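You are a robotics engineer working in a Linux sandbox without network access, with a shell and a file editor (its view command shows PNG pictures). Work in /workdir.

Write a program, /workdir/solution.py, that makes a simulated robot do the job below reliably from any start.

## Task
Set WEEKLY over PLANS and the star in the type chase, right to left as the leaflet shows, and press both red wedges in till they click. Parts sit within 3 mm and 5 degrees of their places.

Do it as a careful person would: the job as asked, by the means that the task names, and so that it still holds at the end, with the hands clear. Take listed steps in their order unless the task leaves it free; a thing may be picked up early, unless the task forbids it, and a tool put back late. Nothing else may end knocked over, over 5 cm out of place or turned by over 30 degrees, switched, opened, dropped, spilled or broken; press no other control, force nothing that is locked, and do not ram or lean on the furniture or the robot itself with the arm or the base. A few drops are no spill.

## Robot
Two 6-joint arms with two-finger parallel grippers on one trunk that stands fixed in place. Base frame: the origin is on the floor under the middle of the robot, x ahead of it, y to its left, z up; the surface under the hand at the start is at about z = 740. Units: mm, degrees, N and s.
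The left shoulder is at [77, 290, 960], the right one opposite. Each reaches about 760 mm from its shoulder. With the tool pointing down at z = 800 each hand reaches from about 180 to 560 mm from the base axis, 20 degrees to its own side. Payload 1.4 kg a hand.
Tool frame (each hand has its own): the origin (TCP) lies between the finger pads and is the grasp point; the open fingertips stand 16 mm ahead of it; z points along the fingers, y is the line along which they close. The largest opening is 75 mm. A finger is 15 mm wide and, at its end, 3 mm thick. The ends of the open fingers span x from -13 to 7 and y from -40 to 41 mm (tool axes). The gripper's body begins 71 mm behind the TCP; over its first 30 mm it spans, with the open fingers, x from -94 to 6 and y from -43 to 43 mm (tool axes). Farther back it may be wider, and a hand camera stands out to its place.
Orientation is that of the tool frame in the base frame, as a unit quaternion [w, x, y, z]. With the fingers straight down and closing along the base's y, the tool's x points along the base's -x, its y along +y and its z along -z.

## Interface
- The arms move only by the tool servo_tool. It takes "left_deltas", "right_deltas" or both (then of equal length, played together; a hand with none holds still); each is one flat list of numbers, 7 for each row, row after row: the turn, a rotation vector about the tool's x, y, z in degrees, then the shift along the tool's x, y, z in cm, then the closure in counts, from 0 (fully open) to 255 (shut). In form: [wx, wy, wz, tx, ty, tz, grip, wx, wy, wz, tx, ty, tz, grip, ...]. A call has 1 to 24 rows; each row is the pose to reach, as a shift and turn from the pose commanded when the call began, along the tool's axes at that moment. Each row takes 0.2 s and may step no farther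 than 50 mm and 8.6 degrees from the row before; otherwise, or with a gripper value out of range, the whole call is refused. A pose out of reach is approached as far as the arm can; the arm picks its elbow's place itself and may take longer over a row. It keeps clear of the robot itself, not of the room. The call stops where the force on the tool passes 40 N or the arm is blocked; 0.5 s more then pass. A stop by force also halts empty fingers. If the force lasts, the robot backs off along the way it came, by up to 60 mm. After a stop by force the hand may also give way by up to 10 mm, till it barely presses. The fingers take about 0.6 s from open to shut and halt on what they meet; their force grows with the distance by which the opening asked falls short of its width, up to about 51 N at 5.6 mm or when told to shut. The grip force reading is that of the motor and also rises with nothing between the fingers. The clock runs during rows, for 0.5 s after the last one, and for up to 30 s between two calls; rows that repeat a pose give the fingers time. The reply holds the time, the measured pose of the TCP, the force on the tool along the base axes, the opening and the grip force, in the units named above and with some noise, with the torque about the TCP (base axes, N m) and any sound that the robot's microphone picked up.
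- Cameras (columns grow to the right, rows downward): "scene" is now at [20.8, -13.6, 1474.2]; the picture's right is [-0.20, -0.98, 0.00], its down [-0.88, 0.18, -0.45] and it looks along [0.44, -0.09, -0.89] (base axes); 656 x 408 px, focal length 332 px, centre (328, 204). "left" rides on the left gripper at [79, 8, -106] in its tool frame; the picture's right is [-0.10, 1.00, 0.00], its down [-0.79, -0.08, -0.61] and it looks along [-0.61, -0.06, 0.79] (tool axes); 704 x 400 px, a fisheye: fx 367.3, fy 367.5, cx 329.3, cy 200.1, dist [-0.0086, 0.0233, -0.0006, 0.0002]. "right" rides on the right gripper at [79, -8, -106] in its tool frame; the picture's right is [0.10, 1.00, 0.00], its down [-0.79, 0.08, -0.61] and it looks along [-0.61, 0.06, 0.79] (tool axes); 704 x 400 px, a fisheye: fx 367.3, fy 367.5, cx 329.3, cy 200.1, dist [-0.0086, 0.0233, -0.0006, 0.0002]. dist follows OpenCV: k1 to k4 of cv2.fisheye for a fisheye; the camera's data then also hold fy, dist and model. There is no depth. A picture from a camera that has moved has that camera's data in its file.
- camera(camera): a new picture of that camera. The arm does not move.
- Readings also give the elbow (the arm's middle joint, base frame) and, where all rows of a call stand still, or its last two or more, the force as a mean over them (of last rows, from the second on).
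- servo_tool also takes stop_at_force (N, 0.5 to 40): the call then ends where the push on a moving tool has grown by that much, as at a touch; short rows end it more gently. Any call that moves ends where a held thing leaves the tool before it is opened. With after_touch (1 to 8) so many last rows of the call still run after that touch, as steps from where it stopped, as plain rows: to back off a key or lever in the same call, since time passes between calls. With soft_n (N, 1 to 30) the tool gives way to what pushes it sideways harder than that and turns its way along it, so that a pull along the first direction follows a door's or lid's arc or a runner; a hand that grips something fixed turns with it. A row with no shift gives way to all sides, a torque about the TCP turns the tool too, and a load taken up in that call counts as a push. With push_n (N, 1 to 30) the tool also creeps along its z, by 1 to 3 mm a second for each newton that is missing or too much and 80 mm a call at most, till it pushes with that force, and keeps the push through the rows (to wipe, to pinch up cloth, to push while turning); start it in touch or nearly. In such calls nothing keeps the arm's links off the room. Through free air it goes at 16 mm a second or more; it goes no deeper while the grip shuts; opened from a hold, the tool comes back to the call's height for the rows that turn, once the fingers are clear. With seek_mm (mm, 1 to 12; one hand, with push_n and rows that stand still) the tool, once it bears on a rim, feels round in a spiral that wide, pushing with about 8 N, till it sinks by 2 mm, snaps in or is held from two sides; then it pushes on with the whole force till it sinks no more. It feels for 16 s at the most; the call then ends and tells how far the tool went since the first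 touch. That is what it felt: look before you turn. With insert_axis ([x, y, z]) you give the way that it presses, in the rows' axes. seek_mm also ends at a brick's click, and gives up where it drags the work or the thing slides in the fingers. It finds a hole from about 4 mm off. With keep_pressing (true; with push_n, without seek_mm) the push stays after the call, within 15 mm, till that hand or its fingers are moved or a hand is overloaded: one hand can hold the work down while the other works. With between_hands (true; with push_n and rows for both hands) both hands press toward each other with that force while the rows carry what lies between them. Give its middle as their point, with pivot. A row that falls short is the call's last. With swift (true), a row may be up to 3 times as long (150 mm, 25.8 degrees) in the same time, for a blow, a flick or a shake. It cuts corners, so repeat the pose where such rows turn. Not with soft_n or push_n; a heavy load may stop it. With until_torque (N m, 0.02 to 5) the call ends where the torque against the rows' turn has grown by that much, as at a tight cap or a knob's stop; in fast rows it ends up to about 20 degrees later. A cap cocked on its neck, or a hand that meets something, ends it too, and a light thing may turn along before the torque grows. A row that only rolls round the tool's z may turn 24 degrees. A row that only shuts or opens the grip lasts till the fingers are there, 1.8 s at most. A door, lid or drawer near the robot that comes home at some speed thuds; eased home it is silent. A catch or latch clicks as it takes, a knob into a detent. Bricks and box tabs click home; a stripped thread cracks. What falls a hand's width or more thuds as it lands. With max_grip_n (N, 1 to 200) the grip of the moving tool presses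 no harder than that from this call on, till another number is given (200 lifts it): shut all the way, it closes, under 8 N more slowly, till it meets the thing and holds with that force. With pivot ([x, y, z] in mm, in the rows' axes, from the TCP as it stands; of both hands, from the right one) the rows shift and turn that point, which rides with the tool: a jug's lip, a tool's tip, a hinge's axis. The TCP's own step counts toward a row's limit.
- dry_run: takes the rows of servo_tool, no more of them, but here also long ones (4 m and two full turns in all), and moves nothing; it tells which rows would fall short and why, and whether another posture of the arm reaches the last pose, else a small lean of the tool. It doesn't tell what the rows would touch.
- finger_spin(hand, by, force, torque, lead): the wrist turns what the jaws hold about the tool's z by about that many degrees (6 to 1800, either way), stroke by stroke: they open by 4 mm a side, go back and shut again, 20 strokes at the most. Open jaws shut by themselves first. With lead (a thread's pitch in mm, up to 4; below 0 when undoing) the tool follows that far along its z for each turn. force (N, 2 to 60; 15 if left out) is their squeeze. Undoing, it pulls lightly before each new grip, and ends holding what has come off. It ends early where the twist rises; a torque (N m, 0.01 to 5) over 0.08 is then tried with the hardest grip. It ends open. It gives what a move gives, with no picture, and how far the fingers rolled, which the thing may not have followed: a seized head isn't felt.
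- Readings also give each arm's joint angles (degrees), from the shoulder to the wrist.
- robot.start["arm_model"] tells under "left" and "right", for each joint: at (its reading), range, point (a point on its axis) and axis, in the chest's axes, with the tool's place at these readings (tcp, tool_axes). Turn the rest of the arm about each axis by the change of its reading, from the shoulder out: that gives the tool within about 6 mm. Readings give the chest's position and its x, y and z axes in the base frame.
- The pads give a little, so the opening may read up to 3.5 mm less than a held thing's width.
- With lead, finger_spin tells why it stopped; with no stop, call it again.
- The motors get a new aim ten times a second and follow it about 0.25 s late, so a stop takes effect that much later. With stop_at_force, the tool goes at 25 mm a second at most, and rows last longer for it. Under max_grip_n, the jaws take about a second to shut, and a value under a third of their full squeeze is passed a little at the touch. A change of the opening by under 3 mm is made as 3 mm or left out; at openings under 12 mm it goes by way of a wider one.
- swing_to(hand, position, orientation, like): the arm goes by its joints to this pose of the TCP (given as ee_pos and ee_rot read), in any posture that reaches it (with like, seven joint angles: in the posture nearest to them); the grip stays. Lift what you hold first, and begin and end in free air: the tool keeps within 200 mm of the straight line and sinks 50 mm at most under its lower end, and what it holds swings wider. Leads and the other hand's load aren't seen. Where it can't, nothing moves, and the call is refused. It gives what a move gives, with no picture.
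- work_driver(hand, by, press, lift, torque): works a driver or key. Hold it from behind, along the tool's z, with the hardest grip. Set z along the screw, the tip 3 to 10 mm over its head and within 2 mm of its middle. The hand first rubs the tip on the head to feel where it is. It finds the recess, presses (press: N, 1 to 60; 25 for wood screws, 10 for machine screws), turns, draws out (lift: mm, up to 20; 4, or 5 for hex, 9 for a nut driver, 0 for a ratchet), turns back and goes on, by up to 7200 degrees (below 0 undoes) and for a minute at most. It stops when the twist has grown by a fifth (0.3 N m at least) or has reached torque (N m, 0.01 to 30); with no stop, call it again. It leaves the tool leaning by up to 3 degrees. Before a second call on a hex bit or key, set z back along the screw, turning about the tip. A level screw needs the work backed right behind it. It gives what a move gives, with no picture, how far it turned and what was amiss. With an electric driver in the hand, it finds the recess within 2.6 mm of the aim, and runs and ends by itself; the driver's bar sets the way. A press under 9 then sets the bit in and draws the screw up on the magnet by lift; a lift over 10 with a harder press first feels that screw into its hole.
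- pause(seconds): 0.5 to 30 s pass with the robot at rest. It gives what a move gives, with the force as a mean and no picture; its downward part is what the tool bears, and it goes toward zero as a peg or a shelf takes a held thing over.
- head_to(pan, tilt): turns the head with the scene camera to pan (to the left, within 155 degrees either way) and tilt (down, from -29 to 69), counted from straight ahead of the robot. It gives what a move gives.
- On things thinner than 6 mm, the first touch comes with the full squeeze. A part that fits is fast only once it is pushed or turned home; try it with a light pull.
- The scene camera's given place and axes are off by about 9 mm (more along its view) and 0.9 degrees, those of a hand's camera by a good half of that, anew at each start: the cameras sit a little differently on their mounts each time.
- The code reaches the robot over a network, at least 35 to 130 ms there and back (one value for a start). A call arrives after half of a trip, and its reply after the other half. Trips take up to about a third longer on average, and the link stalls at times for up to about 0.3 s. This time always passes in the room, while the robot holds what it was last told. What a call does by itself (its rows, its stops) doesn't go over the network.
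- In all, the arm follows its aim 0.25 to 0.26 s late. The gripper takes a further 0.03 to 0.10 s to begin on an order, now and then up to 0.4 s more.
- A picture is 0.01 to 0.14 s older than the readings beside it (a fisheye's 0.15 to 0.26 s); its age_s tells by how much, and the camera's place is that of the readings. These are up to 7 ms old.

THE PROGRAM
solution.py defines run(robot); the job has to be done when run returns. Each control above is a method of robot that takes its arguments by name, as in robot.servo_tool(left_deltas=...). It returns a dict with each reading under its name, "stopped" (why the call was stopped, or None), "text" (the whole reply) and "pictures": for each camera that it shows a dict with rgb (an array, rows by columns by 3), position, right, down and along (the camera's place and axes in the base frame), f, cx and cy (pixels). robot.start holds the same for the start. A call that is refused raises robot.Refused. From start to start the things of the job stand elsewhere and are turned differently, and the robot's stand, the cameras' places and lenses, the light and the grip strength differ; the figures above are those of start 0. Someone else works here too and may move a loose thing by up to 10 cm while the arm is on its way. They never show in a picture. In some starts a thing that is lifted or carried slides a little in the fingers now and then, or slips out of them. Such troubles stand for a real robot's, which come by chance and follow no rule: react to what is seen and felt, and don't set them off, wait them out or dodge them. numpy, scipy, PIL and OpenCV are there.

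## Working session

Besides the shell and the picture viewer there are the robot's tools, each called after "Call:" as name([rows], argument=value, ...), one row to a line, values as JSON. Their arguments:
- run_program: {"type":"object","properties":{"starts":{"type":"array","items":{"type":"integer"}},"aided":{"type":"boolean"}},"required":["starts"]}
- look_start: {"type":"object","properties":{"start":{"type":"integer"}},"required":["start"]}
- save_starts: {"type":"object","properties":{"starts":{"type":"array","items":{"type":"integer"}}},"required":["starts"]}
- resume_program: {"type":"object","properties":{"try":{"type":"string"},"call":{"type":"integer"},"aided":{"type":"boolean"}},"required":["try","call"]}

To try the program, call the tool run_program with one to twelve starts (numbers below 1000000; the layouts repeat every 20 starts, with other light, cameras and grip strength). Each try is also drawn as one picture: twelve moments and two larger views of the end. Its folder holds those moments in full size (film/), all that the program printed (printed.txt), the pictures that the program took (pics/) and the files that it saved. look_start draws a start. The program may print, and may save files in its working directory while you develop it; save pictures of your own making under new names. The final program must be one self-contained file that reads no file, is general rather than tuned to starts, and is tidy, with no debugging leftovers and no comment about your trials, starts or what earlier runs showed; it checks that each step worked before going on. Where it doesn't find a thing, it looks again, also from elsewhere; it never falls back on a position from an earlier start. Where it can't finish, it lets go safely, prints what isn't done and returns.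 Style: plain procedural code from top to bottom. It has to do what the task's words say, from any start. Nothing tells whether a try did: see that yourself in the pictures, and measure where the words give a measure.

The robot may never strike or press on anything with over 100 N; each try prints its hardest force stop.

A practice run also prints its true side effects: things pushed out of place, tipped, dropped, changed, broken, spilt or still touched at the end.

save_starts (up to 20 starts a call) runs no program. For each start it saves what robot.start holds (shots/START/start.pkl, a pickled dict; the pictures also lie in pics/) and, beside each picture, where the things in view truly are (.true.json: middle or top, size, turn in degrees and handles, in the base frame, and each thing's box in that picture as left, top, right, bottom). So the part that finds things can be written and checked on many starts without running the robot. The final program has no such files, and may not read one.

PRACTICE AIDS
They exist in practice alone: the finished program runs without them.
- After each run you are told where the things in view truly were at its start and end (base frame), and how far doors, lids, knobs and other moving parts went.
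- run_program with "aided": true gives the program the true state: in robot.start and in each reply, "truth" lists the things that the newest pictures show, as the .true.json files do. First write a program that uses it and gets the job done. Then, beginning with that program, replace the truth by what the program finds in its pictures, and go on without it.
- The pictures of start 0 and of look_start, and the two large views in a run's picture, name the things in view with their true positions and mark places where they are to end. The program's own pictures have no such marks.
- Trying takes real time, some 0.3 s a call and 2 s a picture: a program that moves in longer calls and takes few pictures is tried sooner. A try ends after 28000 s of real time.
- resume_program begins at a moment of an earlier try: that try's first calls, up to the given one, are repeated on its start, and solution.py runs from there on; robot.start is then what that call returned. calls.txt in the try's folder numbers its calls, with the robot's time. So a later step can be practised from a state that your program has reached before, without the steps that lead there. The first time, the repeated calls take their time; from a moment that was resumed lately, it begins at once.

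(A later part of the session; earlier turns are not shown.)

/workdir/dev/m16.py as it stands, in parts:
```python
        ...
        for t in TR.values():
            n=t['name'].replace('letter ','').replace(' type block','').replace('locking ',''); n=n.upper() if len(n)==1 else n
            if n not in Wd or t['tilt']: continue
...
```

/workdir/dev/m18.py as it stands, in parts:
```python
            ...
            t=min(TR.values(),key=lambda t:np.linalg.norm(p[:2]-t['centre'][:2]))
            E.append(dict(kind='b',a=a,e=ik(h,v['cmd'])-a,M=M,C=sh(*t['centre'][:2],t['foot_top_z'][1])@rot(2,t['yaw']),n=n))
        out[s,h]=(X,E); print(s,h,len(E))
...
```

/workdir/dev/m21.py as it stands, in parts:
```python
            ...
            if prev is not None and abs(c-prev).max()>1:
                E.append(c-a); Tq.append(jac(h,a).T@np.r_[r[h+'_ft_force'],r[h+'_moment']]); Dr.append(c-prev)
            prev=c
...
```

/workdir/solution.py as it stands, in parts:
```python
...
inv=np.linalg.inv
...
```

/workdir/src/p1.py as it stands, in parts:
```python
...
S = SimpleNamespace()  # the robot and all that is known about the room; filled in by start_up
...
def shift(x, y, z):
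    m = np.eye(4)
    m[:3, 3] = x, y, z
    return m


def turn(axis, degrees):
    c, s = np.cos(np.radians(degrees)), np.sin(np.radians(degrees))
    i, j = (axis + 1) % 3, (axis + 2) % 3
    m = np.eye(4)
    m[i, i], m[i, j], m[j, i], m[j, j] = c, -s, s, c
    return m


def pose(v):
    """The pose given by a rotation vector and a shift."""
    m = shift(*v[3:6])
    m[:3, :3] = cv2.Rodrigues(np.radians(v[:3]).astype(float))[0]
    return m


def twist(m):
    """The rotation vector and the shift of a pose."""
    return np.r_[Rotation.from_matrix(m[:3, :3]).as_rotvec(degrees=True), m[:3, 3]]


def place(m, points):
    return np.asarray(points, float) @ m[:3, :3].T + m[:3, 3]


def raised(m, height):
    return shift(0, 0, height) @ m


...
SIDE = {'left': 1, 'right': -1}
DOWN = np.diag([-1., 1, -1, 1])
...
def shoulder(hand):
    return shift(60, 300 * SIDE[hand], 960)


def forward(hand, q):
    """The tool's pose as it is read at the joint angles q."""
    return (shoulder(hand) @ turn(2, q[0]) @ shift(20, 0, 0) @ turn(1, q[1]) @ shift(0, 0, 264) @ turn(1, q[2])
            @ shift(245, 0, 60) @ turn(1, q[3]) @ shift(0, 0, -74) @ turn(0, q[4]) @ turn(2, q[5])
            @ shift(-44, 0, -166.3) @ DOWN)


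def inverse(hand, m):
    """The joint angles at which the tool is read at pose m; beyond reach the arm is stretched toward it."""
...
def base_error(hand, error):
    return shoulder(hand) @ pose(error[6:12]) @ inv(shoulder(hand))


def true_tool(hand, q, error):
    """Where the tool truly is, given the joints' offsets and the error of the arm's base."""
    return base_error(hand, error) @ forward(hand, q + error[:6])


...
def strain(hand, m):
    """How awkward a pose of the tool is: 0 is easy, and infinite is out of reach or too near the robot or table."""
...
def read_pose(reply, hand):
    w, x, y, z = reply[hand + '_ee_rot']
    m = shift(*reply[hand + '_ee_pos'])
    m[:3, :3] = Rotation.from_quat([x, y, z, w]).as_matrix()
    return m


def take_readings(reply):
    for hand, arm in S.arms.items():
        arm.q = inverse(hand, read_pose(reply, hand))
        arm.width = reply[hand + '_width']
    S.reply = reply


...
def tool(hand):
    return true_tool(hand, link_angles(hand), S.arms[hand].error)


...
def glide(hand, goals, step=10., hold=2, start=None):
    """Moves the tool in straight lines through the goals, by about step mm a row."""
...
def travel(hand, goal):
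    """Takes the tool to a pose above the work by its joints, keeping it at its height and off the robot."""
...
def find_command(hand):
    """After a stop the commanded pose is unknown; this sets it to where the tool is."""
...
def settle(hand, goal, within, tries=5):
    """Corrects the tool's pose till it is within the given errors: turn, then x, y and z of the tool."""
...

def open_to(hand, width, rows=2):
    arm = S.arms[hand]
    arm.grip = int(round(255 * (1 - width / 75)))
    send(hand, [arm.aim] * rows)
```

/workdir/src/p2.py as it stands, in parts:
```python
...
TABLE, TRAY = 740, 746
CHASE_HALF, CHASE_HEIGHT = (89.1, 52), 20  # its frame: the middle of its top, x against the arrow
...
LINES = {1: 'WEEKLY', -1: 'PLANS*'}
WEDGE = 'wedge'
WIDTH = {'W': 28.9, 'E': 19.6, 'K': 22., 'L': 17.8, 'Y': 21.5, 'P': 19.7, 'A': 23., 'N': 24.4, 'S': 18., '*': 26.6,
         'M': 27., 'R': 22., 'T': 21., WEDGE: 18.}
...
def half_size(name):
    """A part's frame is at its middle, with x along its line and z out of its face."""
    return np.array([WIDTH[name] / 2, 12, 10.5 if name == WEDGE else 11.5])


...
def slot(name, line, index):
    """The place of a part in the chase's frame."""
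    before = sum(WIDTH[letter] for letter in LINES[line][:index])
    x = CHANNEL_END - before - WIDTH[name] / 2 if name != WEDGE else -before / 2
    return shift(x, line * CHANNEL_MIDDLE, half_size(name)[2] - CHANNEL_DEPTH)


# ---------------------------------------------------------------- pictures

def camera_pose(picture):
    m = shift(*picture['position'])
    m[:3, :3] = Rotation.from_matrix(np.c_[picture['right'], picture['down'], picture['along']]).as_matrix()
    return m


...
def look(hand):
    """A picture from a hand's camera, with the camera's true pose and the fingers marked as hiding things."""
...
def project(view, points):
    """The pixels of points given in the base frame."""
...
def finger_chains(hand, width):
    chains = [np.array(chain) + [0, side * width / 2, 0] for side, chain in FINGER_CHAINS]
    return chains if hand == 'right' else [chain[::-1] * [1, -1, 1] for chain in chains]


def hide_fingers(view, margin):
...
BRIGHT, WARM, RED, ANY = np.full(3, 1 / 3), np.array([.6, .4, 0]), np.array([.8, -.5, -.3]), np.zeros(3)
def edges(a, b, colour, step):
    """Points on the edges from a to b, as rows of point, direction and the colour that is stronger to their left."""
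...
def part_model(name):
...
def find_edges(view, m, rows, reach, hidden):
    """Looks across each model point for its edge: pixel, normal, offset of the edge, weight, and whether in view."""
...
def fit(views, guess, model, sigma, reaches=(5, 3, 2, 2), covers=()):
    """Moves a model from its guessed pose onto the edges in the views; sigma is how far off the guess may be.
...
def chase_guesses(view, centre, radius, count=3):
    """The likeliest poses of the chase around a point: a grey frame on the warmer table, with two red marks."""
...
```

```bash
cd /workdir/src; cat > p3.py <<'E'
# ---------------------------------------------------------------- looking and calibrating

CLEAR = 815  # the TCP's height when it travels over the work
LOOSE_CHASE = (.3, .3, 10, 20, 20, 2)  # how far off the chase's guessed pose may be


def rise(hand, height=CLEAR):
    here = tool(hand)
    if here[2, 3] < height - 6:
        glide(hand, [raised(here, height - here[2, 3])], hold=0)


def go(hand, goal):
    """Goes up, over and to a pose, once the other hand is out of the way."""
    for other in SIDE:
        if other != hand:
            park(other)
    S.arms[hand].parked = False
    rise(hand)
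    travel(hand, goal)


def park(hand):
    if not S.arms[hand].parked:
        rise(hand, CLEAR + 30)
        here = tool(hand)
        if here[2, 3] < 890:
            travel(hand, shift(340, 290 * SIDE[hand], 890) @ DOWN)
        travel(hand, shift(255, 490 * SIDE[hand], 930) @ turn(2, 40 * SIDE[hand]) @ DOWN)
        S.arms[hand].parked = True


def viewpoint(hand, target, distance, roll=0, lean=0, off_axis=20):
    """An easy pose, near the wished roll and lean, from which the camera sees the target above the fingers."""
    x, y = target[:2] - shoulder(hand)[:2, 3]
    seen_at = S.arms[hand].mount[:3, 3] + distance * turn(1, -off_axis)[:3, 2]
    options = []
    for r, n in itertools.product(range(-105, 106, 15), (-36, -24, -12, 0, 12, 24)):
        m = shift(*target) @ turn(2, np.degrees(np.arctan2(y, x)) + r) @ DOWN @ turn(1, n) @ shift(*-seen_at)
        m[2, 3] = max(m[2, 3], CLEAR - 10)
        options.append((strain(hand, m) + abs(r - roll) / 25 + abs(n - lean) / 12, m))
    cost, m = min(options, key=lambda option: option[0])
    return m if cost < 15 else None


def set_parts():
    """The parts that have been set, with their poses."""
    return [(name, S.chase @ m) for name, m in S.set.values()]


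def fit_chase(view, guess, sigma=LOOSE_CHASE, reaches=(7, 4, 3, 2), held=()):
    covers = [(name, guess @ m) for name, m in S.set.values()] + list(held)
    found = fit([view], guess, chase_model, sigma, reaches, covers)
    return found if found.share > .42 and found.points > 45 else None


def search_chase(view, centre, radius, sigma=LOOSE_CHASE, reaches=(7, 4, 3, 2)):
    fits = [fit_chase(view, guess, sigma, reaches) for guess in chase_guesses(view, centre, radius)]
    return max(filter(None, fits), key=lambda found: found.points, default=None)


def level(m, z):
    """The pose set level at that height."""
    return shift(m[0, 3], m[1, 3], z) @ turn(2, np.degrees(np.arctan2(m[1, 0], m[0, 0])))


def overview():
    picture = S.robot.camera(camera='scene')['pictures']['scene']
    return make_view(picture, camera_pose(picture))


def spot_chase():
    """Finds the chase roughly with the head's camera, with both hands out of the way."""
    for hand in SIDE:
        park(hand)
    for pan, tilt in (0, 63), (20, 56), (-20, 56):
        S.robot.head_to(pan=pan, tilt=tilt)
        found = search_chase(overview(), (400, 0), 260, (1, 1, 5, 10, 10, 5), (3, 2, 2))
        if found:
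            S.chase = level(found.pose, TABLE + CHASE_HEIGHT)
            return
    raise RuntimeError('the chase is not to be seen')


def calibrate_mount(hand, views):
    """Finds where the camera sits on the hand from the outline of the fingers."""
    arm = S.arms[hand]
    to_camera = inv(arm.given_mount)
    views = [SimpleNamespace(lens=v.lens, light=v.light, width=v.width, camera=np.eye(4), hidden=0 * v.hidden)
             for v in views]

    def model(view, _):
        chains = [place(to_camera, chain) for chain in finger_chains(hand, view.width)]
        return edges(np.vstack([c[:-1] for c in chains]), np.vstack([c[1:] for c in chains]), BRIGHT, 2.5)

    rough = max((fit(views[:3], shift(x, y, 0), model, (.1, .1, .1, 5, 5, 7), (14, 8, 4, 3))
                 for x, y in itertools.product((-5, 0, 5), repeat=2)), key=lambda found: found.points)
    arm.mount = arm.given_mount @ inv(fit(views, rough.pose, model, (.3, .3, .3, 4, 4, 6), (3, 2, 2)).pose)


def solve_arm(hand, sightings):
    """Fits the arm's errors to sightings of the chase (joint angles, chase as the camera saw it).

    Returns the worst misfit, in mm.
    """
    arm = S.arms[hand]
    usual = np.r_[.15, .9, 0, 0, 0, 0, 0, -.95, 0, 0, 0, 0, np.zeros(9)]
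    freedom = np.r_[.3, .5, .5, 4, 2.5, 3, .2, .4, .1, 30, 30, 30, [.25] * 3, [.7 if arm.calibrated else 5] * 3,
                    20, 50, 50]
    middle = np.array([0, 20, 5, -25, 0, 0.])  # about here the TCP is read where it truly is

    def chase(x):
        return S.chase @ turn(2, x[18]) @ shift(x[19], x[20], 0)

    def misfits(x):
        return np.array([twist(inv(chase(x)) @ true_tool(hand, q, x) @ arm.mount @ pose(x[12:18]) @ seen)
                         for q, seen in sightings]) / [.17, .17, .17, .5, .5, .5]

    def residuals(x):
        drift = (true_tool(hand, middle, x) - forward(hand, middle))[:3, 3]
        return np.r_[misfits(x).ravel(), (x - usual) / freedom, drift / 3]

    x = least_squares(residuals, np.r_[arm.error, np.zeros(9)], x_scale=freedom, max_nfev=12).x
    worst = abs(misfits(x)).max() / 2
    arm.error, arm.base_inverse, S.chase = x[:12], inv(base_error(hand, x)), chase(x)
    if arm.calibrated:
        arm.mount = arm.mount @ pose(x[12:18])
    return worst


def calibrate(hand):
    """Looks at the chase from all round and works out where the hand and its camera truly are."""
    arm = S.arms[hand]
    for _ in range(3):
        views, sightings, arm.calibrated, arm.mount = [], [], False, arm.given_mount
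        for roll, lean, distance, width in ((0, 0, 280, 75), (-50, 12, 250, 75), (-100, -12, 220, 50),
                                            (-30, -24, 220, 75), (20, 12, 200, 50), (55, -24, 230, 75),
                                            (100, 0, 210, 75), (0, -12, 200, 34)):
            goal = viewpoint(hand, S.chase[:3, 3], distance, roll * SIDE[hand], lean)
            if goal is None:
                continue
            arm.grip = grip_count(width)
            go(hand, goal)
            views.append(look(hand))
            found = search_chase(views[-1], S.chase[:2, 3], 130, (6, 6, 10, 20, 20, 20), (14, 10, 7, 4, 3, 2, 2))
            if found:
                sightings.append((views[-1].q, inv(views[-1].camera) @ found.pose))
                solve_arm(hand, sightings)
        if len(sightings) >= 4:
            calibrate_mount(hand, views)
            arm.calibrated = True
            worst = solve_arm(hand, sightings)
            note('cal', hand, len(sightings), worst, arm.error, twist(inv(arm.given_mount) @ arm.mount), twist(S.chase))
            if worst < 3:
                return
        arm.error, arm.base_inverse = np.zeros(12), np.eye(4)
        spot_chase()
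    raise RuntimeError(f'the {hand} arm could not be calibrated against the chase')


def start_up(robot):
    S.robot, S.arms, S.set, S.back = robot, {}, {}, np.inf
    for hand in SIDE:
        here = read_pose(robot.start, hand)
        mount = inv(here) @ camera_pose(robot.start['pictures'][hand])
        S.arms[hand] = SimpleNamespace(aim=inverse(hand, here), grip=0, error=np.zeros(12), base_inverse=np.eye(4),
                                       given_mount=mount, mount=mount, calibrated=False, parked=False, lost=False)
    take_readings(robot.start)
    for hand in SIDE:
        find_command(hand)
    spot_chase()
    S.back = S.chase[0, 3] + 105  # the leaflet stands behind the chase and leans back from here at the nearest
    for hand in SIDE:
        calibrate(hand)


E
python3 - <<'E'
s=open('p1.py').read()
s=s.replace('''def open_to(hand, width, rows=2):
    arm = S.arms[hand]
    arm.grip = int(round(255 * (1 - width / 75)))
''','''def grip_count(width):
    return int(round(255 * (1 - width / 75)))


def open_to(hand, width, rows=2):
    arm = S.arms[hand]
    arm.grip = grip_count(width)
''')
open('p1.py','w').write(s)
E
cat > dbg.py <<'E'
import pickle
np.set_printoptions(precision=1, suppress=True, linewidth=200)
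NOTES, PICS = [], []
def note(*a):
    NOTES.append('%6.1f #%d p%d ' % (S.reply['time_s'], Logged.calls, len(PICS)) + ' '.join('%.2f' % x if isinstance(x, (float, np.floating)) else str(x) for x in a))
class Logged:
    calls = 0
    def __init__(self, robot): self.r, self.start, self.Refused = robot, robot.start, robot.Refused
    def __getattr__(self, name):
        def f(**kw):
            r = getattr(self.r, name)(**kw); Logged.calls += 1
            odd = [l for l in r['text'].split('\n') if not l.startswith(('left_', 'right_', 'time_s', 'chest', 'head', 'left joints', 'right joints', 'truth'))]
            if name != 'camera' and hasattr(S, 'reply') and (r['stopped'] or odd): note('!!', name, r['stopped'], str(odd)[:200])
            if 'truth' in r and r['truth']: S.truth = r['truth']
            return r
        return f
_make_view = make_view
def make_view(picture, camera):
    v = _make_view(picture, camera); PICS.append(v); return v
def dump():
    open('notes.txt', 'w').write('\n'.join(NOTES) + '\n')
    pickle.dump(dict(views=[dict(lens={k: x for k, x in v.lens.items() if k != 'rgb'}, jpg=cv2.imencode('.png', v.lens['rgb'])[1], camera=v.camera,
        **{k: getattr(v, k) for k in ('hand', 'q', 'tool', 'width', 'extra') if hasattr(v, k)}) for v in PICS],
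        arms={h: vars(a) for h, a in S.arms.items()}), open('views.pkl', 'wb'))
E
cat > x1.py <<'E'
FINGERTIP = np.array([(6 + t * 0, 0, 16.5 - t) for t in range(20)] + [(-8.5 - .85 * t, 0, 16 - t) for t in range(20)])
def grasp(name, flip, lean, depth=None):
    half = half_size(name); depth = depth or (8.5 if name == WEDGE else 10)
    m = turn(2, 180 * flip) @ DOWN @ turn(1, lean)
    p = place(m, FINGERTIP); dz = half[2] - depth - p[:, 2].min()
    xs = p[p[:, 2] + dz < half[2] - (0 if name == WEDGE else 1.5), 0]
    dx = min(-(xs.min() + xs.max()) / 2, half[0] - 2.5 - xs.max())
    return shift(dx, 0, dz) @ m
def tname(t):
    n = t['name'].replace('letter ', '').replace(' type block', '').replace('locking ', '')
    return '*' if n == 'star' else n.upper() if len(n) == 1 else n
def rel(hand, G, Q):
    return twist(inv(Q) @ tool(hand) @ inv(G))
def run(robot):
    try: main(Logged(robot))
    finally: dump()
def main(robot):
    start_up(robot)
    for hand in SIDE:
        go(hand, viewpoint(hand, np.array([400., 260 * SIDE[hand], 760]), 380)); look(hand)
        if hand == 'left': TR = {}
        for t in S.truth: TR[t['name'], tuple(t['centre'])] = t
    for t in robot.start['truth']: TR[t['name'], tuple(t['centre'])] = t
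    parts = [(tname(t), shift(*t['centre'][:2], t['foot_top_z'][0] + half_size(tname(t))[2]) @ turn(2, t['yaw'])) for t in TR.values() if tname(t) in WIDTH and not t['tilt']]
    jobs = [(n, l, i) for l in LINES for i, n in enumerate(LINES[l])] + [(WEDGE, l, 6) for l in LINES]
    for k, (name, line, index) in enumerate(jobs):
        Q = S.chase @ slot(name, line, index); opts = []
        for j, (n, P) in enumerate(parts):
            if n != name: continue
            for hand, flip, lean, sym in itertools.product(SIDE, (0, 1), range(-30, 31, 5), (0, 1) if name in ('N', WEDGE) else (0,)):
                G = grasp(name, flip, lean); P2 = P @ turn(2, 180 * sym)
                opts.append((sum(strain(hand, raised(X @ G, z)) for X in (P2, Q) for z in (0, 40)) + abs(lean) / 10, j, hand, G, P2, flip, lean))
        if not opts or min(o[0] for o in opts) == np.inf: note('skip', name); continue
        cost, j, hand, G, P, flip, lean = min(opts, key=lambda o: o[0]); parts.pop(j); arm = S.arms[hand]
        note('=====', name, hand, cost, flip, lean); arm.grip = grip_count(44)
        go(hand, raised(P @ G, 40)); v = look(hand)
        f = max((fit([v], P @ shift(x, y, 0), part_model(name), (.5, .5, 3, 8, 8, 2)) for x in (-3, 0, 3) for y in (-3, 0, 3)), key=lambda f: f.points)
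        note('part', f.share, twist(inv(P) @ f.pose)); P = f.pose; v.extra = [(name, P)]
        arm.grip = grip_count(36); glide(hand, [raised(P @ G, 14)]); settle(hand, raised(P @ G, 14), (1.5, 2, 1.5, 3))
        glide(hand, [P @ G], 6); note('down', rel(hand, G, P)); settle(hand, P @ G, (1, 1.5, 1.2, 1.5)); note('settled', rel(hand, G, P))
        v = look(hand); f = fit([v], P, part_model(name), (.5, .5, 3, 3, 3, 2)); note('at', f.share, twist(inv(P) @ f.pose)); v.extra = [(name, f.pose)]
        open_to(hand, 0, 3); note('grip', arm.width, S.reply[hand + '_finger_force'], rel(hand, G, P))
        go(hand, raised(Q @ G, 30)); v = look(hand)
        f = fit([v], v.tool @ inv(G), part_model(name), (.3, 4, .3, 3, .3, 3)); note('inhand', f.share, twist(G @ inv(v.tool) @ f.pose), f.spread)
        G = inv(f.pose) @ v.tool; v.extra = [(name, f.pose)]
        c = fit_chase(v, S.chase, held=[(name, f.pose)])
        if c: note('chase', c.share, c.points, twist(inv(S.chase) @ c.pose)); S.chase = c.pose; v.extra.append(('chase', c.pose))
        else: note('no chase')
        Q = S.chase @ slot(name, line, index); half = half_size(name); s = 1 if k % 2 else -1
        def at(gap, u, w, tilt): return Q @ shift(-gap, s * (12 + u), 10 - half[2] + w) @ turn(0, -s * tilt) @ shift(0, -s * 12, half[2]) @ G
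        def log(tag): note(tag, rel(hand, G, Q), S.reply[hand + '_ft_force'], arm.aim - arm.q)
        if name == WEDGE:
            glide(hand, [at(0, 0, 4, 0)]); settle(hand, at(0, 0, 4, 0), (.7, .7, .5, 2)); log('over'); look(hand)
            for z in (-6, -15, -30, -50):
                glide(hand, [at(0, 0, z, 0)], 4, start=at(0, 0, 4, 0) if z == -6 else last); last = at(0, 0, z, 0); log('press')
            look(hand); glide(hand, [tool(hand)]); open_to(hand, 40)
        else:
            glide(hand, [at(5, -3, 4, 8)]); settle(hand, at(5, -3, 4, 8), (.7, 1.5, 1, 2)); log('over')
            last = tool(hand)
            for tag, goal in (('dip', at(5, -3, -4.5, 8)), ('wall', at(5, 3, -6, 8)), ('upright', at(5, 2.5, -9, 2)), ('home', at(5, .5, -14, 0)), ('slide', at(-4, 0, -10, 0))):
                glide(hand, [goal], 2.5, start=last); last = goal; log(tag)
            v = look(hand); v.extra = [(name, v.tool @ inv(G)), ('chase', S.chase)]
            open_to(hand, 40); log('open')
        P = tool(hand) @ inv(G); rise(hand, 810); v = look(hand); S.set[line, index] = name, slot(name, line, index)
        c = fit_chase(v, S.chase)
        if c: note('chase', c.share, twist(inv(S.chase) @ c.pose)); S.chase = c.pose
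        Q = S.chase @ slot(name, line, index)
        f = max((fit([v], X, part_model(name), (3, 3, 3, 5, 3, 3)) for X in (Q, P)), key=lambda f: f.points); note('RESULT', name, f.share, twist(inv(Q) @ f.pose)); v.extra = [(name, f.pose), ('chase', S.chase)]
    for hand in SIDE: park(hand)
E
cat p1.py p2.py p3.py dbg.py x1.py > ../solution.py
```

```text
(no output)
```

Call:
run_program(starts=[0], aided=true)

```text
start 0: the program ran to its end; ended at 520 s after 332 calls; force stops 0; side effects: none; picture: runs/008_start0/film.png
truly, at the start (base frame, mm): type chase middle [412.0, -48.0, 750.0], turned -42.0 degrees; letter w type block middle [539.0, 335.0, 758.0], turned 117.0 degrees; letter e type block middle [409.0, -375.0, 758.0], turned -176.0 degrees; letter e type block middle [440.0, 332.0, 758.0], turned -119.0 degrees; letter k type block middle [366.0, -456.0, 758.0], turned 9.0 degrees; letter l type block middle [385.0, -334.0, 758.0], turned 100.0 degrees; letter y type block middle [333.0, 221.0, 758.0], turned -103.0 degrees; letter p type block middle [500.0, 161.0, 758.0], turned -67.0 degrees; letter l type block middle [486.0, -333.0, 758.0], turned -128.0 degrees; letter a type block middle [289.0, -317.0, 752.0], turned 96.0 degrees; letter n type block middle [388.0, 234.0, 758.0], turned -15.0 degrees; letter s type block middle [338.0, -234.0, 758.0], turned -124.0 degrees; star type block middle [547.0, 133.0, 758.0], turned 164.0 degrees; locking wedge middle [398.0, 344.0, 756.0], turned 134.0 degrees; locking wedge middle [347.0, 177.0, 756.0], turned 90.0 degrees; letter r type block middle [367.0, -417.0, 758.0], turned -86.0 degrees
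truly, at the end (base frame, mm): type chase middle [412.0, -48.0, 750.0], turned -42.0 degrees; letter w type block middle [539.0, 335.0, 758.0], turned 117.0 degrees; letter e type block middle [456.0, -52.0, 762.0], turned -42.0 degrees; letter e type block middle [440.0, 332.0, 758.0], turned -119.0 degrees; letter k type block middle [429.0, -29.0, 762.0], turned -42.0 degrees; letter l type block middle [414.0, -15.0, 762.0], turned -42.0 degrees; letter y type block middle [393.0, 4.0, 762.0], turned -43.0 degrees; letter p type block middle [441.0, -110.0, 760.0], turned 138.0 degrees; letter l type block middle [424.0, -94.0, 766.0], turned -42.0 degrees; letter a type block middle [436.0, -67.0, 772.0], turned -42.0 degrees; letter n type block middle [398.0, -71.0, 762.0], turned -42.0 degrees; letter s type block middle [382.0, -57.0, 762.0], turned -42.0 degrees; star type block middle [547.0, 132.0, 758.0], turned 164.0 degrees; locking wedge middle [371.0, 16.0, 770.0], turned 138.0 degrees; locking wedge middle [346.0, -24.0, 765.0], turned 133.0 degrees; letter r type block middle [367.0, -417.0, 758.0], turned -86.0 degrees
```

```bash
cd /workdir; cut -c1-170 runs/008_start0/notes.txt | sed 's/  */ /g' | head -130
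```

```text
 43.0 #24 p9 cal left 6 0.98 [ 0.1 0.8 0.2 -3. 0.8 -3.5 -0. -0.7 -0. -11.3 -5.9 3. ] [-0. -0.3 -0. -0.2 1.5 -1.1] [ 0. 0. -41.2 414.9 -49.6 760
 84.5 #45 p17 cal right 8 1.98 [ 0.1 1.2 0.6 -0.8 1.8 -5.8 0. -0.9 -0. -0.3 -10.5 4. ] [ 0.2 -0. 0.6 -0.5 2.8 4.6] [ 0. 0. -40.9 406.9 -47.1 7
 101.5 #52 p19 skip W
 101.5 #52 p19 ===== E right 0.18 1 0
 104.8 #54 p20 part 0.63 [0.1 0.2 1.5 1.4 1.6 1.6]
 108.0 #56 p20 down [-0. 0.1 0. -1.6 0.2 0.1]
 110.3 #58 p20 settled [ 0. -0.3 0.1 0.4 -0.1 0.4]
 110.3 #59 p21 at 0.58 [ 0.1 0. -0.3 0.3 0. 0.3]
 111.8 #60 p21 grip 23.10 51.10 [-0.1 -0.2 -0.1 0.4 0.5 0.4]
 120.1 #64 p22 inhand 0.54 [-0.1 2.3 0. -1.1 0.6 -1.3] [0.2 0.4 0.3 0.3 0.1 0.5]
 120.1 #64 p22 chase 0.58 132.63 [-0.2 -0.4 0.1 -1.2 0.1 0.8]
 122.9 #66 p22 over [-8. 0.5 0.2 -6.2 -2.3 15.4] [-1.0, -1.7, -0.4] [ 0.1 0.6 -0.6 0.3 0.6 0.8]
 124.6 #67 p22 dip [-7.5 0.2 -0. -5.2 0.6 9.4] [-2.0, -3.7, 0.9] [ 0.4 1.6 -0.4 -0.6 -0.9 -0.7]
 126.2 #68 p22 wall [-8.5 0.1 -0.3 -4.6 1.7 7.2] [-5.4, -4.5, 0.3] [ 0.4 1.6 -1.2 0.2 -0.4 -0.6]
 127.8 #69 p22 upright [-2.4 0.1 0.1 -5.9 0.9 0.9] [3.9, 4.4, 0.4] [-0.4 -1.5 0.4 -1. 0.7 0.7]
 129.4 #70 p22 home [-0.4 0.1 -0. -6.1 0.8 0.1] [4.2, 4.0, 0.7] [-0.4 -1.6 1.7 -2.2 0.7 0.8]
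 131.2 #71 p22 slide [-0.1 0.1 0.7 1.6 1.2 0.8] [1.2, 0.2, -2.5] [-0.5 -1.6 -0.7 0.4 0.3 0.4]
 132.4 #73 p23 open [-0.1 0.1 0.4 3.3 0.8 0.9] [0.5, 0.7, -1.4] [-0.4 -1.6 -0.6 0.4 0.3 0.4]
 133.6 #75 p24 chase 0.63 [-0.1 -0.2 -0.3 2. -2. 1.9]
 133.6 #75 p24 RESULT E 0.67 [-0.4 2.3 0.1 -1.1 -0.3 0.4]
 133.6 #75 p24 skip E
 133.6 #75 p24 ===== K right 0.00 0 0
 139.9 #78 p25 part 0.69 [ 0.1 -0.3 0.8 -0.4 -2.3 0. ]
 143.1 #80 p25 down [ 0.1 0. -0. 1.1 -0.3 0.1]
 143.1 #80 p25 settled [ 0.1 0. -0. 1.1 -0.3 0.1]
 143.1 #81 p26 at 0.59 [ 0. -0.6 -0. -0.2 0.2 0.8]
 144.5 #82 p26 grip 23.10 51.40 [-0.1 -0. 0.2 0.9 -0.7 -0.3]
 151.6 #86 p27 inhand 0.43 [ 0.2 -1.8 -0.1 -2. -0.5 2.7] [0.3 0.5 0.3 0.3 0.1 0.5]
 151.6 #86 p27 no chase
 153.3 #87 p27 over [-7.9 -0.4 -0.2 -4.3 -1.4 16.2] [-6.5, -5.0, -0.2] [ 0.3 1.6 -1.5 1. -0.4 -0.5]
 155.0 #88 p27 dip [-7.4 -0.1 0.3 -5.1 1. 9.4] [0.1, 0.0, 1.8] [ 0.1 1.6 0.6 -0.5 0.7 0.5]
 156.6 #89 p27 wall [-8.5 0.1 -0.1 -4.4 2.1 7.5] [-7.7, -5.9, 0.7] [ 0.4 1.4 -1. 0.1 0.4 -0.8]
 158.1 #90 p27 upright [-2.5 -0.1 0.3 -5.4 1.5 0.9] [5.7, 4.0, -0.4] [-0.4 -1.8 1.1 -1.4 1. 0.5]
 159.7 #91 p27 home [ 0. 0. 0.3 -5.7 0.9 0.4] [4.8, 4.4, 1.4] [-0.4 -1.2 1. -1.4 0.7 0.5]
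 161.4 #92 p27 slide [0.3 0.2 0.2 2.1 1. 2.5] [-6.3, -3.8, 0.8] [-0.4 1.6 -1.1 0.7 0.1 0.7]
 162.7 #94 p28 open [0.5 0.3 0.2 2.3 1.2 2.5] [-4.6, -2.1, -0.3] [-0.4 1.6 -1.2 0.9 -0. 0.6]
 163.8 #96 p29 chase 0.42 [ 0. 0.3 0. -0.6 -0. 1.5]
 163.8 #96 p29 RESULT K 0.48 [-2.1 0.3 -0.7 3.8 -0.3 2. ]
 163.8 #96 p29 ===== L right 0.00 0 0
 173.1 #100 p30 part 0.65 [ 0.1 0. 0.9 -1.6 1.4 1. ]
 177.5 #103 p30 down [ 0.1 -0.3 0.1 1.4 -1. -0.9]
 177.5 #103 p30 settled [ 0.1 -0.3 0.1 1.4 -1. -0.9]
 177.5 #104 p31 at 0.60 [ 0.1 -0.1 -0.2 0.7 -0.7 0.4]
 178.9 #105 p31 grip 23.10 50.70 [ 0.1 -0.3 0.1 1.4 -0.9 -1.1]
 188.4 #109 p32 inhand 0.18 [-0. 2.7 0. -1.2 -0.2 0.6] [0.3 2.4 0.3 0.9 0.2 1.3]
 188.4 #109 p32 chase 0.47 91.37 [-0.2 0.3 0.1 -0.8 1. -3.7]
 190.2 #110 p32 over [ 7.8 -0.3 -0.2 -4. 2.2 14.3] [4.6, 3.5, -1.5] [ 0.3 -2. 1.2 -1. -0.4 -0.6]
 191.7 #111 p32 dip [ 7.8 0. 0. -5.4 2. 10. ] [-0.5, -0.9, 4.4] [ 0.1 1.3 1.3 -1.6 0.8 0.8]
 193.3 #112 p32 wall [ 9. -0.2 0.1 -4.2 1.4 9.5] [3.8, 3.5, 0.3] [-0.4 -1.5 1.3 -0.5 0.4 0.7]
 194.9 #113 p32 upright [ 2.9 -0.3 -0.4 -3.1 0.8 2.4] [-3.1, -3.9, -0.2] [ 0.4 1.4 -1.1 1.5 -0.6 -0.4]
 196.4 #114 p32 home [ 0.3 0. -0.3 -2.8 1.4 1.2] [-5.0, -3.6, 2.6] [ 0.5 1.6 -0.3 0.1 -0.8 -0.7]
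 198.2 #115 p32 slide [0.4 0.1 0.2 3.8 0.9 1.2] [-5.7, -3.3, 1.9] [-0.3 1.5 -1.2 1. -0.5 0.5]
 199.4 #117 p33 open [-0.2 0.1 0.2 4.1 -1.3 0.5] [-5.0, -2.9, 0.3] [-0.3 1.4 -1.1 0.5 -0.4 0.5]
 200.7 #119 p34 chase 0.47 [-0.2 0.1 -0.1 1. -1.1 1.9]
 200.7 #119 p34 RESULT L 0.58 [-1.9 -2.4 -1.1 2.4 -0.9 3.6]
 200.7 #119 p34 ===== Y left 0.00 0 0
 216.6 #125 p35 part 0.63 [-0.1 0.1 0.9 0.3 -0.3 1.5]
 219.6 #127 p35 down [-0.2 -0.2 0.2 -0.1 -0.5 -1.4]
 219.6 #127 p35 settled [-0.2 -0.2 0.2 -0.1 -0.5 -1.4]
 219.6 #128 p36 at 0.09 [ 0. -0. -0.2 0.2 0.2 -0.2]
 221.0 #129 p36 grip 23.10 51.30 [-0.2 -0.2 0.2 -0.1 -0.1 -1.8]
 226.7 #132 p37 inhand 0.37 [-0. -1.1 -0. 2. -0.1 0.7] [0.3 0.6 0.3 0.4 0.1 0.7]
 226.7 #132 p37 no chase
 230.7 #135 p37 over [-7.9 0.3 -0.2 -5.5 -1.3 16.7] [-1.6, 1.3, 0.0] [ 0.1 0.1 0.2 0.2 -0.9 -0.7]
 232.4 #136 p37 dip [-7.8 -0.5 0.1 -2.9 -0.6 7.2] [-0.2, -0.3, 1.6] [ 0.3 1.3 0.7 -0.4 -0.8 0.6]
 234.0 #137 p37 wall [-7.8 -0.3 -0.3 -3. 2.5 7. ] [-6.2, 3.9, 0.9] [ 0.6 1.3 -0.6 -0.3 -0.5 -0.8]
 235.6 #138 p37 upright [-1.7 -0.4 0.2 -2.2 5.7 3.5] [4.4, -3.1, -0.1] [-0.5 -1.6 1.3 -0.9 0.5 0.7]
 237.1 #139 p37 home [ 0.4 -0.5 0.4 -3. 5.7 -2. ] [2.7, -1.0, 2.6] [-0.7 1.5 0.7 -0.6 0.3 0.8]
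 238.9 #140 p37 slide [0.5 0.4 0.3 2.6 5.4 1.3] [-5.4, 6.1, -0.6] [-0.7 1.1 -0.5 0. -0.3 0.9]
 240.1 #142 p38 open [0.5 0.3 0.1 2.5 1.1 1.2] [-4.3, 5.0, 0.7] [-0.3 1.4 -1. 0.3 -0.3 0.6]
 241.3 #144 p39 RESULT Y 0.53 [-4.4 0.2 -2.7 0.1 4.7 2. ]
 241.3 #144 p39 ===== P left 2.97 0 -25
 246.0 #147 p40 part 0.52 [-0.2 -0.2 1.5 -1.7 0.7 1.6]
 249.2 #149 p40 down [ 0.1 -0.1 0.1 0.9 0.5 1.1]
 249.2 #149 p40 settled [ 0.1 -0.1 0.1 0.9 0.5 1.1]
 249.2 #150 p41 at 0.39 [-0.1 -0.1 0.3 -0. 0.2 0. ]
 250.7 #151 p41 grip 22.90 50.50 [ 0. -0.1 0.4 1. 0.6 1.1]
 255.6 #154 p42 inhand 0.53 [ 0.2 -0.9 -0.1 -0. 0.1 -1.2] [0.2 0.6 0.3 0.5 0.1 0.3]
 255.6 #154 p42 chase 0.68 103.44 [ 0.3 -0. -0.3 7.2 4.1 -1.3]
 257.2 #155 p42 over [ 7.8 0.1 0.1 -5.3 0.6 16.6] [-5.1, 6.5, 0.5] [-0.3 1.3 -0.8 0.4 0.9 -0.9]
 259.0 #156 p42 dip [ 7.7 -0.5 0. -2.3 0.1 11.9] [1.1, -0.3, 2.1] [-0.2 1.4 1.4 -1.2 0.9 -0.8]
 260.6 #157 p42 wall [ 7.9 -0.8 0.1 -1.9 -2.4 11.9] [-3.3, 4.8, 1.7] [-0.6 1.9 -1.1 0.9 0.8 0.9]
 262.1 #158 p42 upright [ 2.7 -0.2 0.1 -4.4 0.2 1. ] [4.8, -5.0, -0.8] [ 0.3 -1.5 0.2 -0.3 -1.4 0.9]
 263.7 #159 p42 home [ 0.4 -0.3 -0. -3.4 -0. 0.5] [-0.8, -0.2, 4.2] [ 0.4 1.4 1.3 -1.3 -1.1 -0.6]
 265.4 #160 p42 slide [ 0.5 1.4 -0.1 -2.4 -0.5 1.2] [-8.0, 7.7, 1.3] [ 0.5 1.4 -0.7 -1. -1.1 -0.7]
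 266.6 #162 p43 open [ 0.2 1. -0.3 0. -1. 1.6] [-6.1, 6.3, 1.2] [ 0.4 1.2 -0.3 -0.8 -0.7 -0.5]
 267.8 #164 p44 chase 0.62 [ 0. -0.2 0.2 0.4 1.4 4.6]
 267.8 #164 p44 RESULT P 0.46 [ 1.5 -0.5 -0.6 -4.7 0.3 3.1]
 267.8 #164 p44 ===== L right 4.50 0 15
 283.4 #170 p45 part 0.49 [-0.1 -0. 1.3 -0. -0.6 2.3]
 286.6 #172 p45 down [-0.1 -0.2 0.3 0. 0.1 -0.3]
 286.6 #172 p45 settled [-0.1 -0.2 0.3 0. 0.1 -0.3]
 286.6 #173 p46 at 0.26 [ 0.2 0. 0.5 -0.2 -1.1 0.1]
 288.1 #174 p46 grip 23.10 50.70 [-0.1 -0.2 0.2 -0.1 0.1 -0.3]
 294.8 #178 p47 inhand 0.23 [ 0. 4.6 -0. -0.7 0. 0.6] [0.3 2.4 0.3 0.9 0.3 1.9]
 294.8 #178 p47 no chase
 302.2 #184 p47 over [-7.1 -0.1 -0.1 -5.2 2.4 20.3] [-4.6, -1.2, 2.8] [ 0. 1.9 -0.3 1.1 -1.3 -0. ]
 304.4 #185 p47 dip [-6.9 0. 0.2 -4.7 2.5 19.4] [-0.1, 1.0, 6.2] [-0.3 2.5 1.3 -1.7 -1.1 0.5]
 305.9 #186 p47 wall [-7.6 0.8 -0.3 -5.7 4.9 19.8] [-5.2, -3.0, 5.1] [ 0.5 2.5 -0.3 -1.1 -0. -0.8]
 307.5 #187 p47 upright [ -1.2 1.7 0.1 -11.3 4.1 11.2] [1.4, 0.9, -0.2] [-0.4 -0.5 0.4 -1.6 -0.9 0.5]
 309.1 #188 p47 home [ 0.7 1.9 0.5 -12.5 3.5 6.6] [4.1, 2.9, 2.3] [-0.6 -0.9 1.5 -2.6 -1. 0.3]
 310.8 #189 p47 slide [ 0.4 2.3 0.8 -12.3 2.6 6.8] [-6.2, 0.9, 2.3] [-1.3 1.9 -1.3 -0.2 -3. 0.9]
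 312.0 #191 p48 open [-1.1 0.1 0. 3.9 -5.3 1.3] [-4.9, -1.6, 1.0] [-0.2 1.4 -1. -0.4 -0.3 0.6]
 313.2 #193 p49 RESULT L 0.15 [-1. 0. 0. 5.6 -6.2 -1.9]
 313.2 #193 p49 ===== A right 0.01 0 0
 321.9 #197 p50 part 0.72 [ 0.2 -0.1 1.6 -2.5 2.6 1.4]
 326.3 #200 p50 down [ 0.2 -0. -0.1 0.3 1.1 -2.1]
 332.1 #205 p50 settled [-0.7 0.1 -0.2 -0.5 -2.1 1.5]
 332.1 #206 p51 at 0.63 [ 0.2 0. -0.2 0.3 0.4 0.1]
 333.5 #207 p51 grip 23.10 51.10 [-1.1 0.2 -0.1 -0.7 -3.6 2.7]
 342.6 #211 p52 inhand 0.45 [-0. -1.1 0.1 0. -0.5 -2. ] [0.3 0.4 0.3 0.3 0.1 0.5]
 342.6 #211 p52 no chase
 350.0 #217 p52 over [ 7.9 0.6 -0.3 -2.2 -0.1 25.9] [-3.6, -2.9, 7.8] [ 0.8 2.6 0.2 -2. -1.3 -1. ]
 352.6 #218 p52 dip [ 8. 0.7 -0.4 -2.7 0.4 25.4] [-0.3, -1.4, 11.3] [ 0.8 3. 2.1 -4.3 -1.3 -0.9]
 354.1 #219 p52 wall [ 9.6 -0.1 0.1 -2.6 0.1 26. ] [1.9, 0.8, 7.2] [-0.1 0.8 1.4 -2.5 -0.8 0.5]
 355.7 #220 p52 upright [ 3.7 0.4 -0.3 -2.6 1.2 24.7] [-4.5, -3.9, 9.8] [ 0.7 4. -0.2 -1.3 -1.7 -0.9]
 357.3 #221 p52 home [ 1.2 0.7 -0.5 -2.5 1.8 24. ] [-4.9, -4.3, 11.8] [ 0.8 4.2 0.4 -2.7 -1.8 -0.9]
 359.0 #222 p52 slide [ 0.8 1. 0.6 -2.8 2.4 24.3] [-6.2, -2.5, 10.2] [-0.6 3.9 0. -2.4 -1.6 0.5]
 360.2 #224 p53 open [0.2 0.4 0.3 3.7 2.3 3.4] [-0.1, 1.0, 0.6] [-0.3 1.1 0. -0.1 -0.7 0.5]
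 361.2 #226 p54 chase 0.45 [ 0.2 -0. 0. -7.3 -2.4 5.1]
 361.2 #226 p54 RESULT A 0.13 [-3.1 0.4 -2. -1.2 -1.3 0.4]
 361.2 #226 p54 ===== N left 1.02 0 -10
 373.0 #231 p55 part 0.65 [ 0. 0.1 1.3 -0.5 -0.7 1.5]
 376.2 #233 p55 down [-0.1 -0.2 0.2 0.8 0.5 -0.4]
 376.2 #233 p55 settled [-0.1 -0.2 0.2 0.8 0.5 -0.4]
 376.2 #234 p56 at 0.29 [-0.1 -0.4 0.2 -0.9 0.3 0.5]
 377.7 #235 p56 grip 23.10 51.30 [-0.1 -0.2 0.1 1. 0.3 -0.7]
 382.8 #238 p57 inhand 0.34 [-0. -5. -0. -1.1 -0. 0.7] [0.3 0.4 0.2 0.3 0.1 0.4]
 382.8 #238 p57 no chase
 384.4 #239 p57 over [-7.6 -0.1 -0.1 -4.6 -0.2 15.7] [-4.3, 2.6, -0.5] [ 0.4 1.2 -0.9 0.7 -1.1 -0.6]
```

View /workdir/runs/008_start0/film.png

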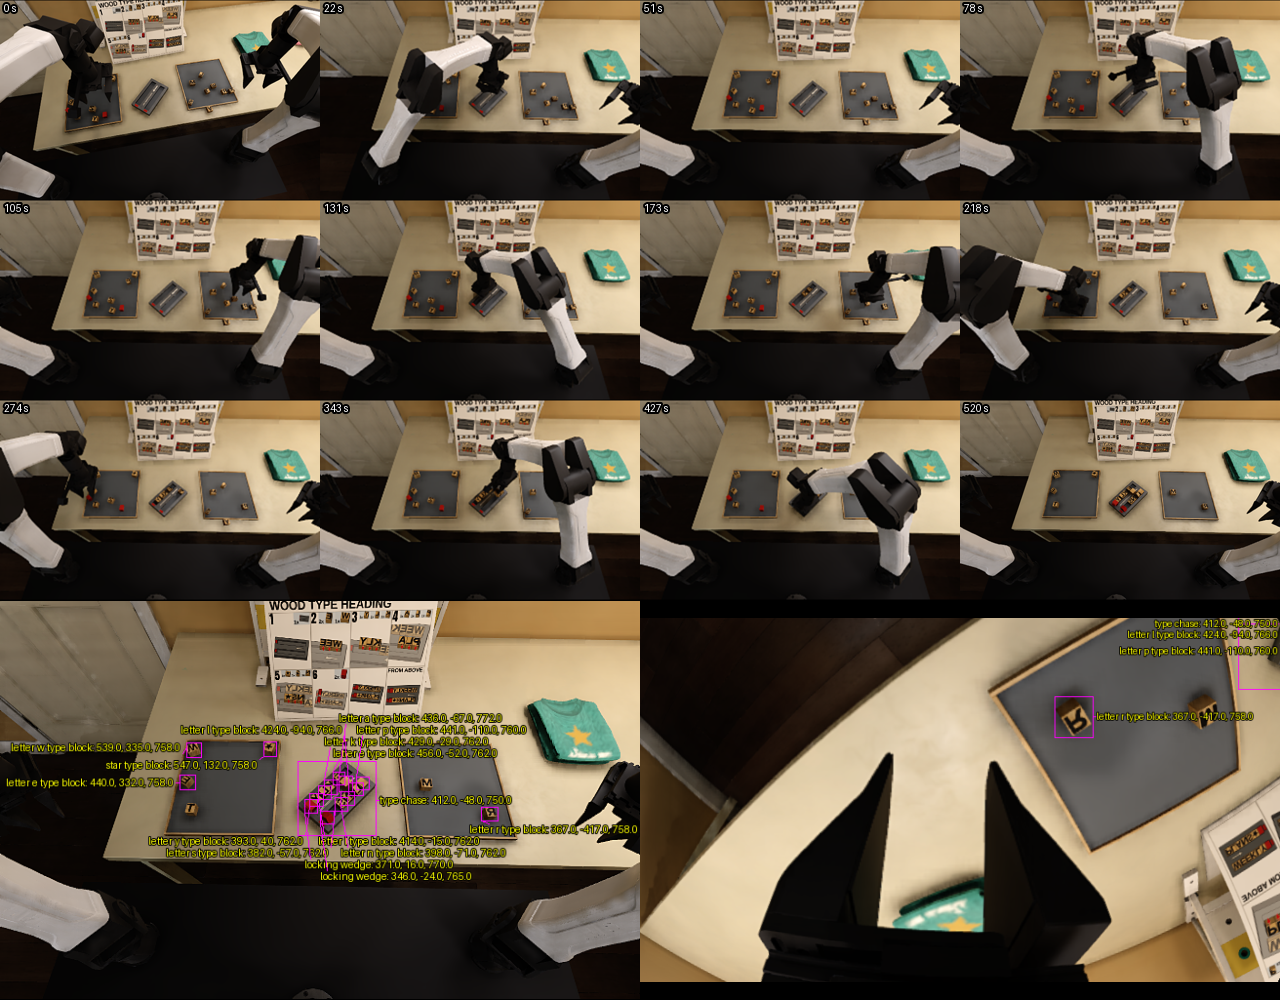

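```bash
cd /workdir/dev; cat > vw.py <<'E'
import sys,pickle,time,glob,os; sys.path.insert(0,'/workdir/dev')
exec(''.join(open(f).read() for f in sorted(glob.glob('/workdir/src/p[0-9].py'))))
np.set_printoptions(precision=2,suppress=True,linewidth=170)
def note(*a): pass
def load(run):
    d=pickle.load(open(glob.glob(f'/workdir/runs/{run}*/views.pkl')[0],'rb')); V=[None]
    S.arms={h:SimpleNamespace(**a) for h,a in d['arms'].items()}; S.set={}; S.back=np.inf
    class L:
        def __len__(s): return len(d['views'])+1
        def __getitem__(s,i):
            e=d['views'][i-1]; v=make_view(dict(e['lens'],rgb=cv2.imdecode(e['jpg'],1)),e['camera'])
            for k in ('hand','q','tool','width','extra'):
                if k in e: setattr(v,k,e[k])
            if 'hand' in e: hide_fingers(v,2)
            return v
    return L()
def gam(im,g=.6): return np.clip(255*(np.asarray(im)/255.)**g,0,255).astype(np.uint8)
def over(v,extra=None,s=1.,crop=None,tag='',fingers=False):
    im=cv2.resize(gam(v.rgb),None,fx=s,fy=s,interpolation=cv2.INTER_CUBIC)
    for name,m in (getattr(v,'extra',[]) if extra is None else extra):
        if m is None: continue
        rows=(chase_model if name=='chase' else part_model(name))(v,(inv(m)@v.camera)[:3,3])
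        px,n,f,w,seen=find_edges(v,m,rows,2,v.hidden)
        for u,ff,ww,se in zip(px,f,w,seen):
            if se: cv2.circle(im,tuple(int(x) for x in (u+.5)*s),1 if s>1.2 else 0,(0,255,0) if ww>.3 and abs(ff)<.7 else (255,0,255),-1)
    if fingers:
        for c in finger_chains(v.hand,v.width): cv2.polylines(im,[((project(v,place(v.tool,c))+.5)*s).astype(np.int32)],False,(0,200,255))
    if crop: im=im[int(crop[1]*s):int(crop[3]*s),int(crop[0]*s):int(crop[2]*s)].copy()
    cv2.putText(im,str(tag),(4,16),0,.55,(255,255,0),2); return im
def sheet(ims,n):
    ims=list(ims); h=max(i.shape[0] for i in ims); w=max(i.shape[1] for i in ims)
    ims=[np.pad(i,((0,h-i.shape[0]),(0,w-i.shape[1]),(0,0))) for i in ims]
    while len(ims)%n: ims.append(ims[0]*0)
    cv2.imwrite('/workdir/v/a.png',np.vstack([np.hstack(ims[i:i+n]) for i in range(0,len(ims),n)])[:,:,::-1])
if __name__=='__main__':
    V=load(sys.argv[1]); I=[int(x) for x in sys.argv[2].split(',')]; s=float(sys.argv[3]) if len(sys.argv)>3 else 1
    crop=eval(sys.argv[4]) if len(sys.argv)>4 else (80,0,600,320)
    sheet([over(V[i],s=s,crop=crop,tag=i,fingers=len(sys.argv)>5) for i in I],max(1,int(1700/((crop[2]-crop[0])*s))))
E
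export OMP_NUM_THREADS=1 OPENBLAS_NUM_THREADS=1; python3 vw.py 008 22,24,27,32,36,37,42,44,47 1.3 "(120,0,550,320)" f
```

```text
(no output)
```

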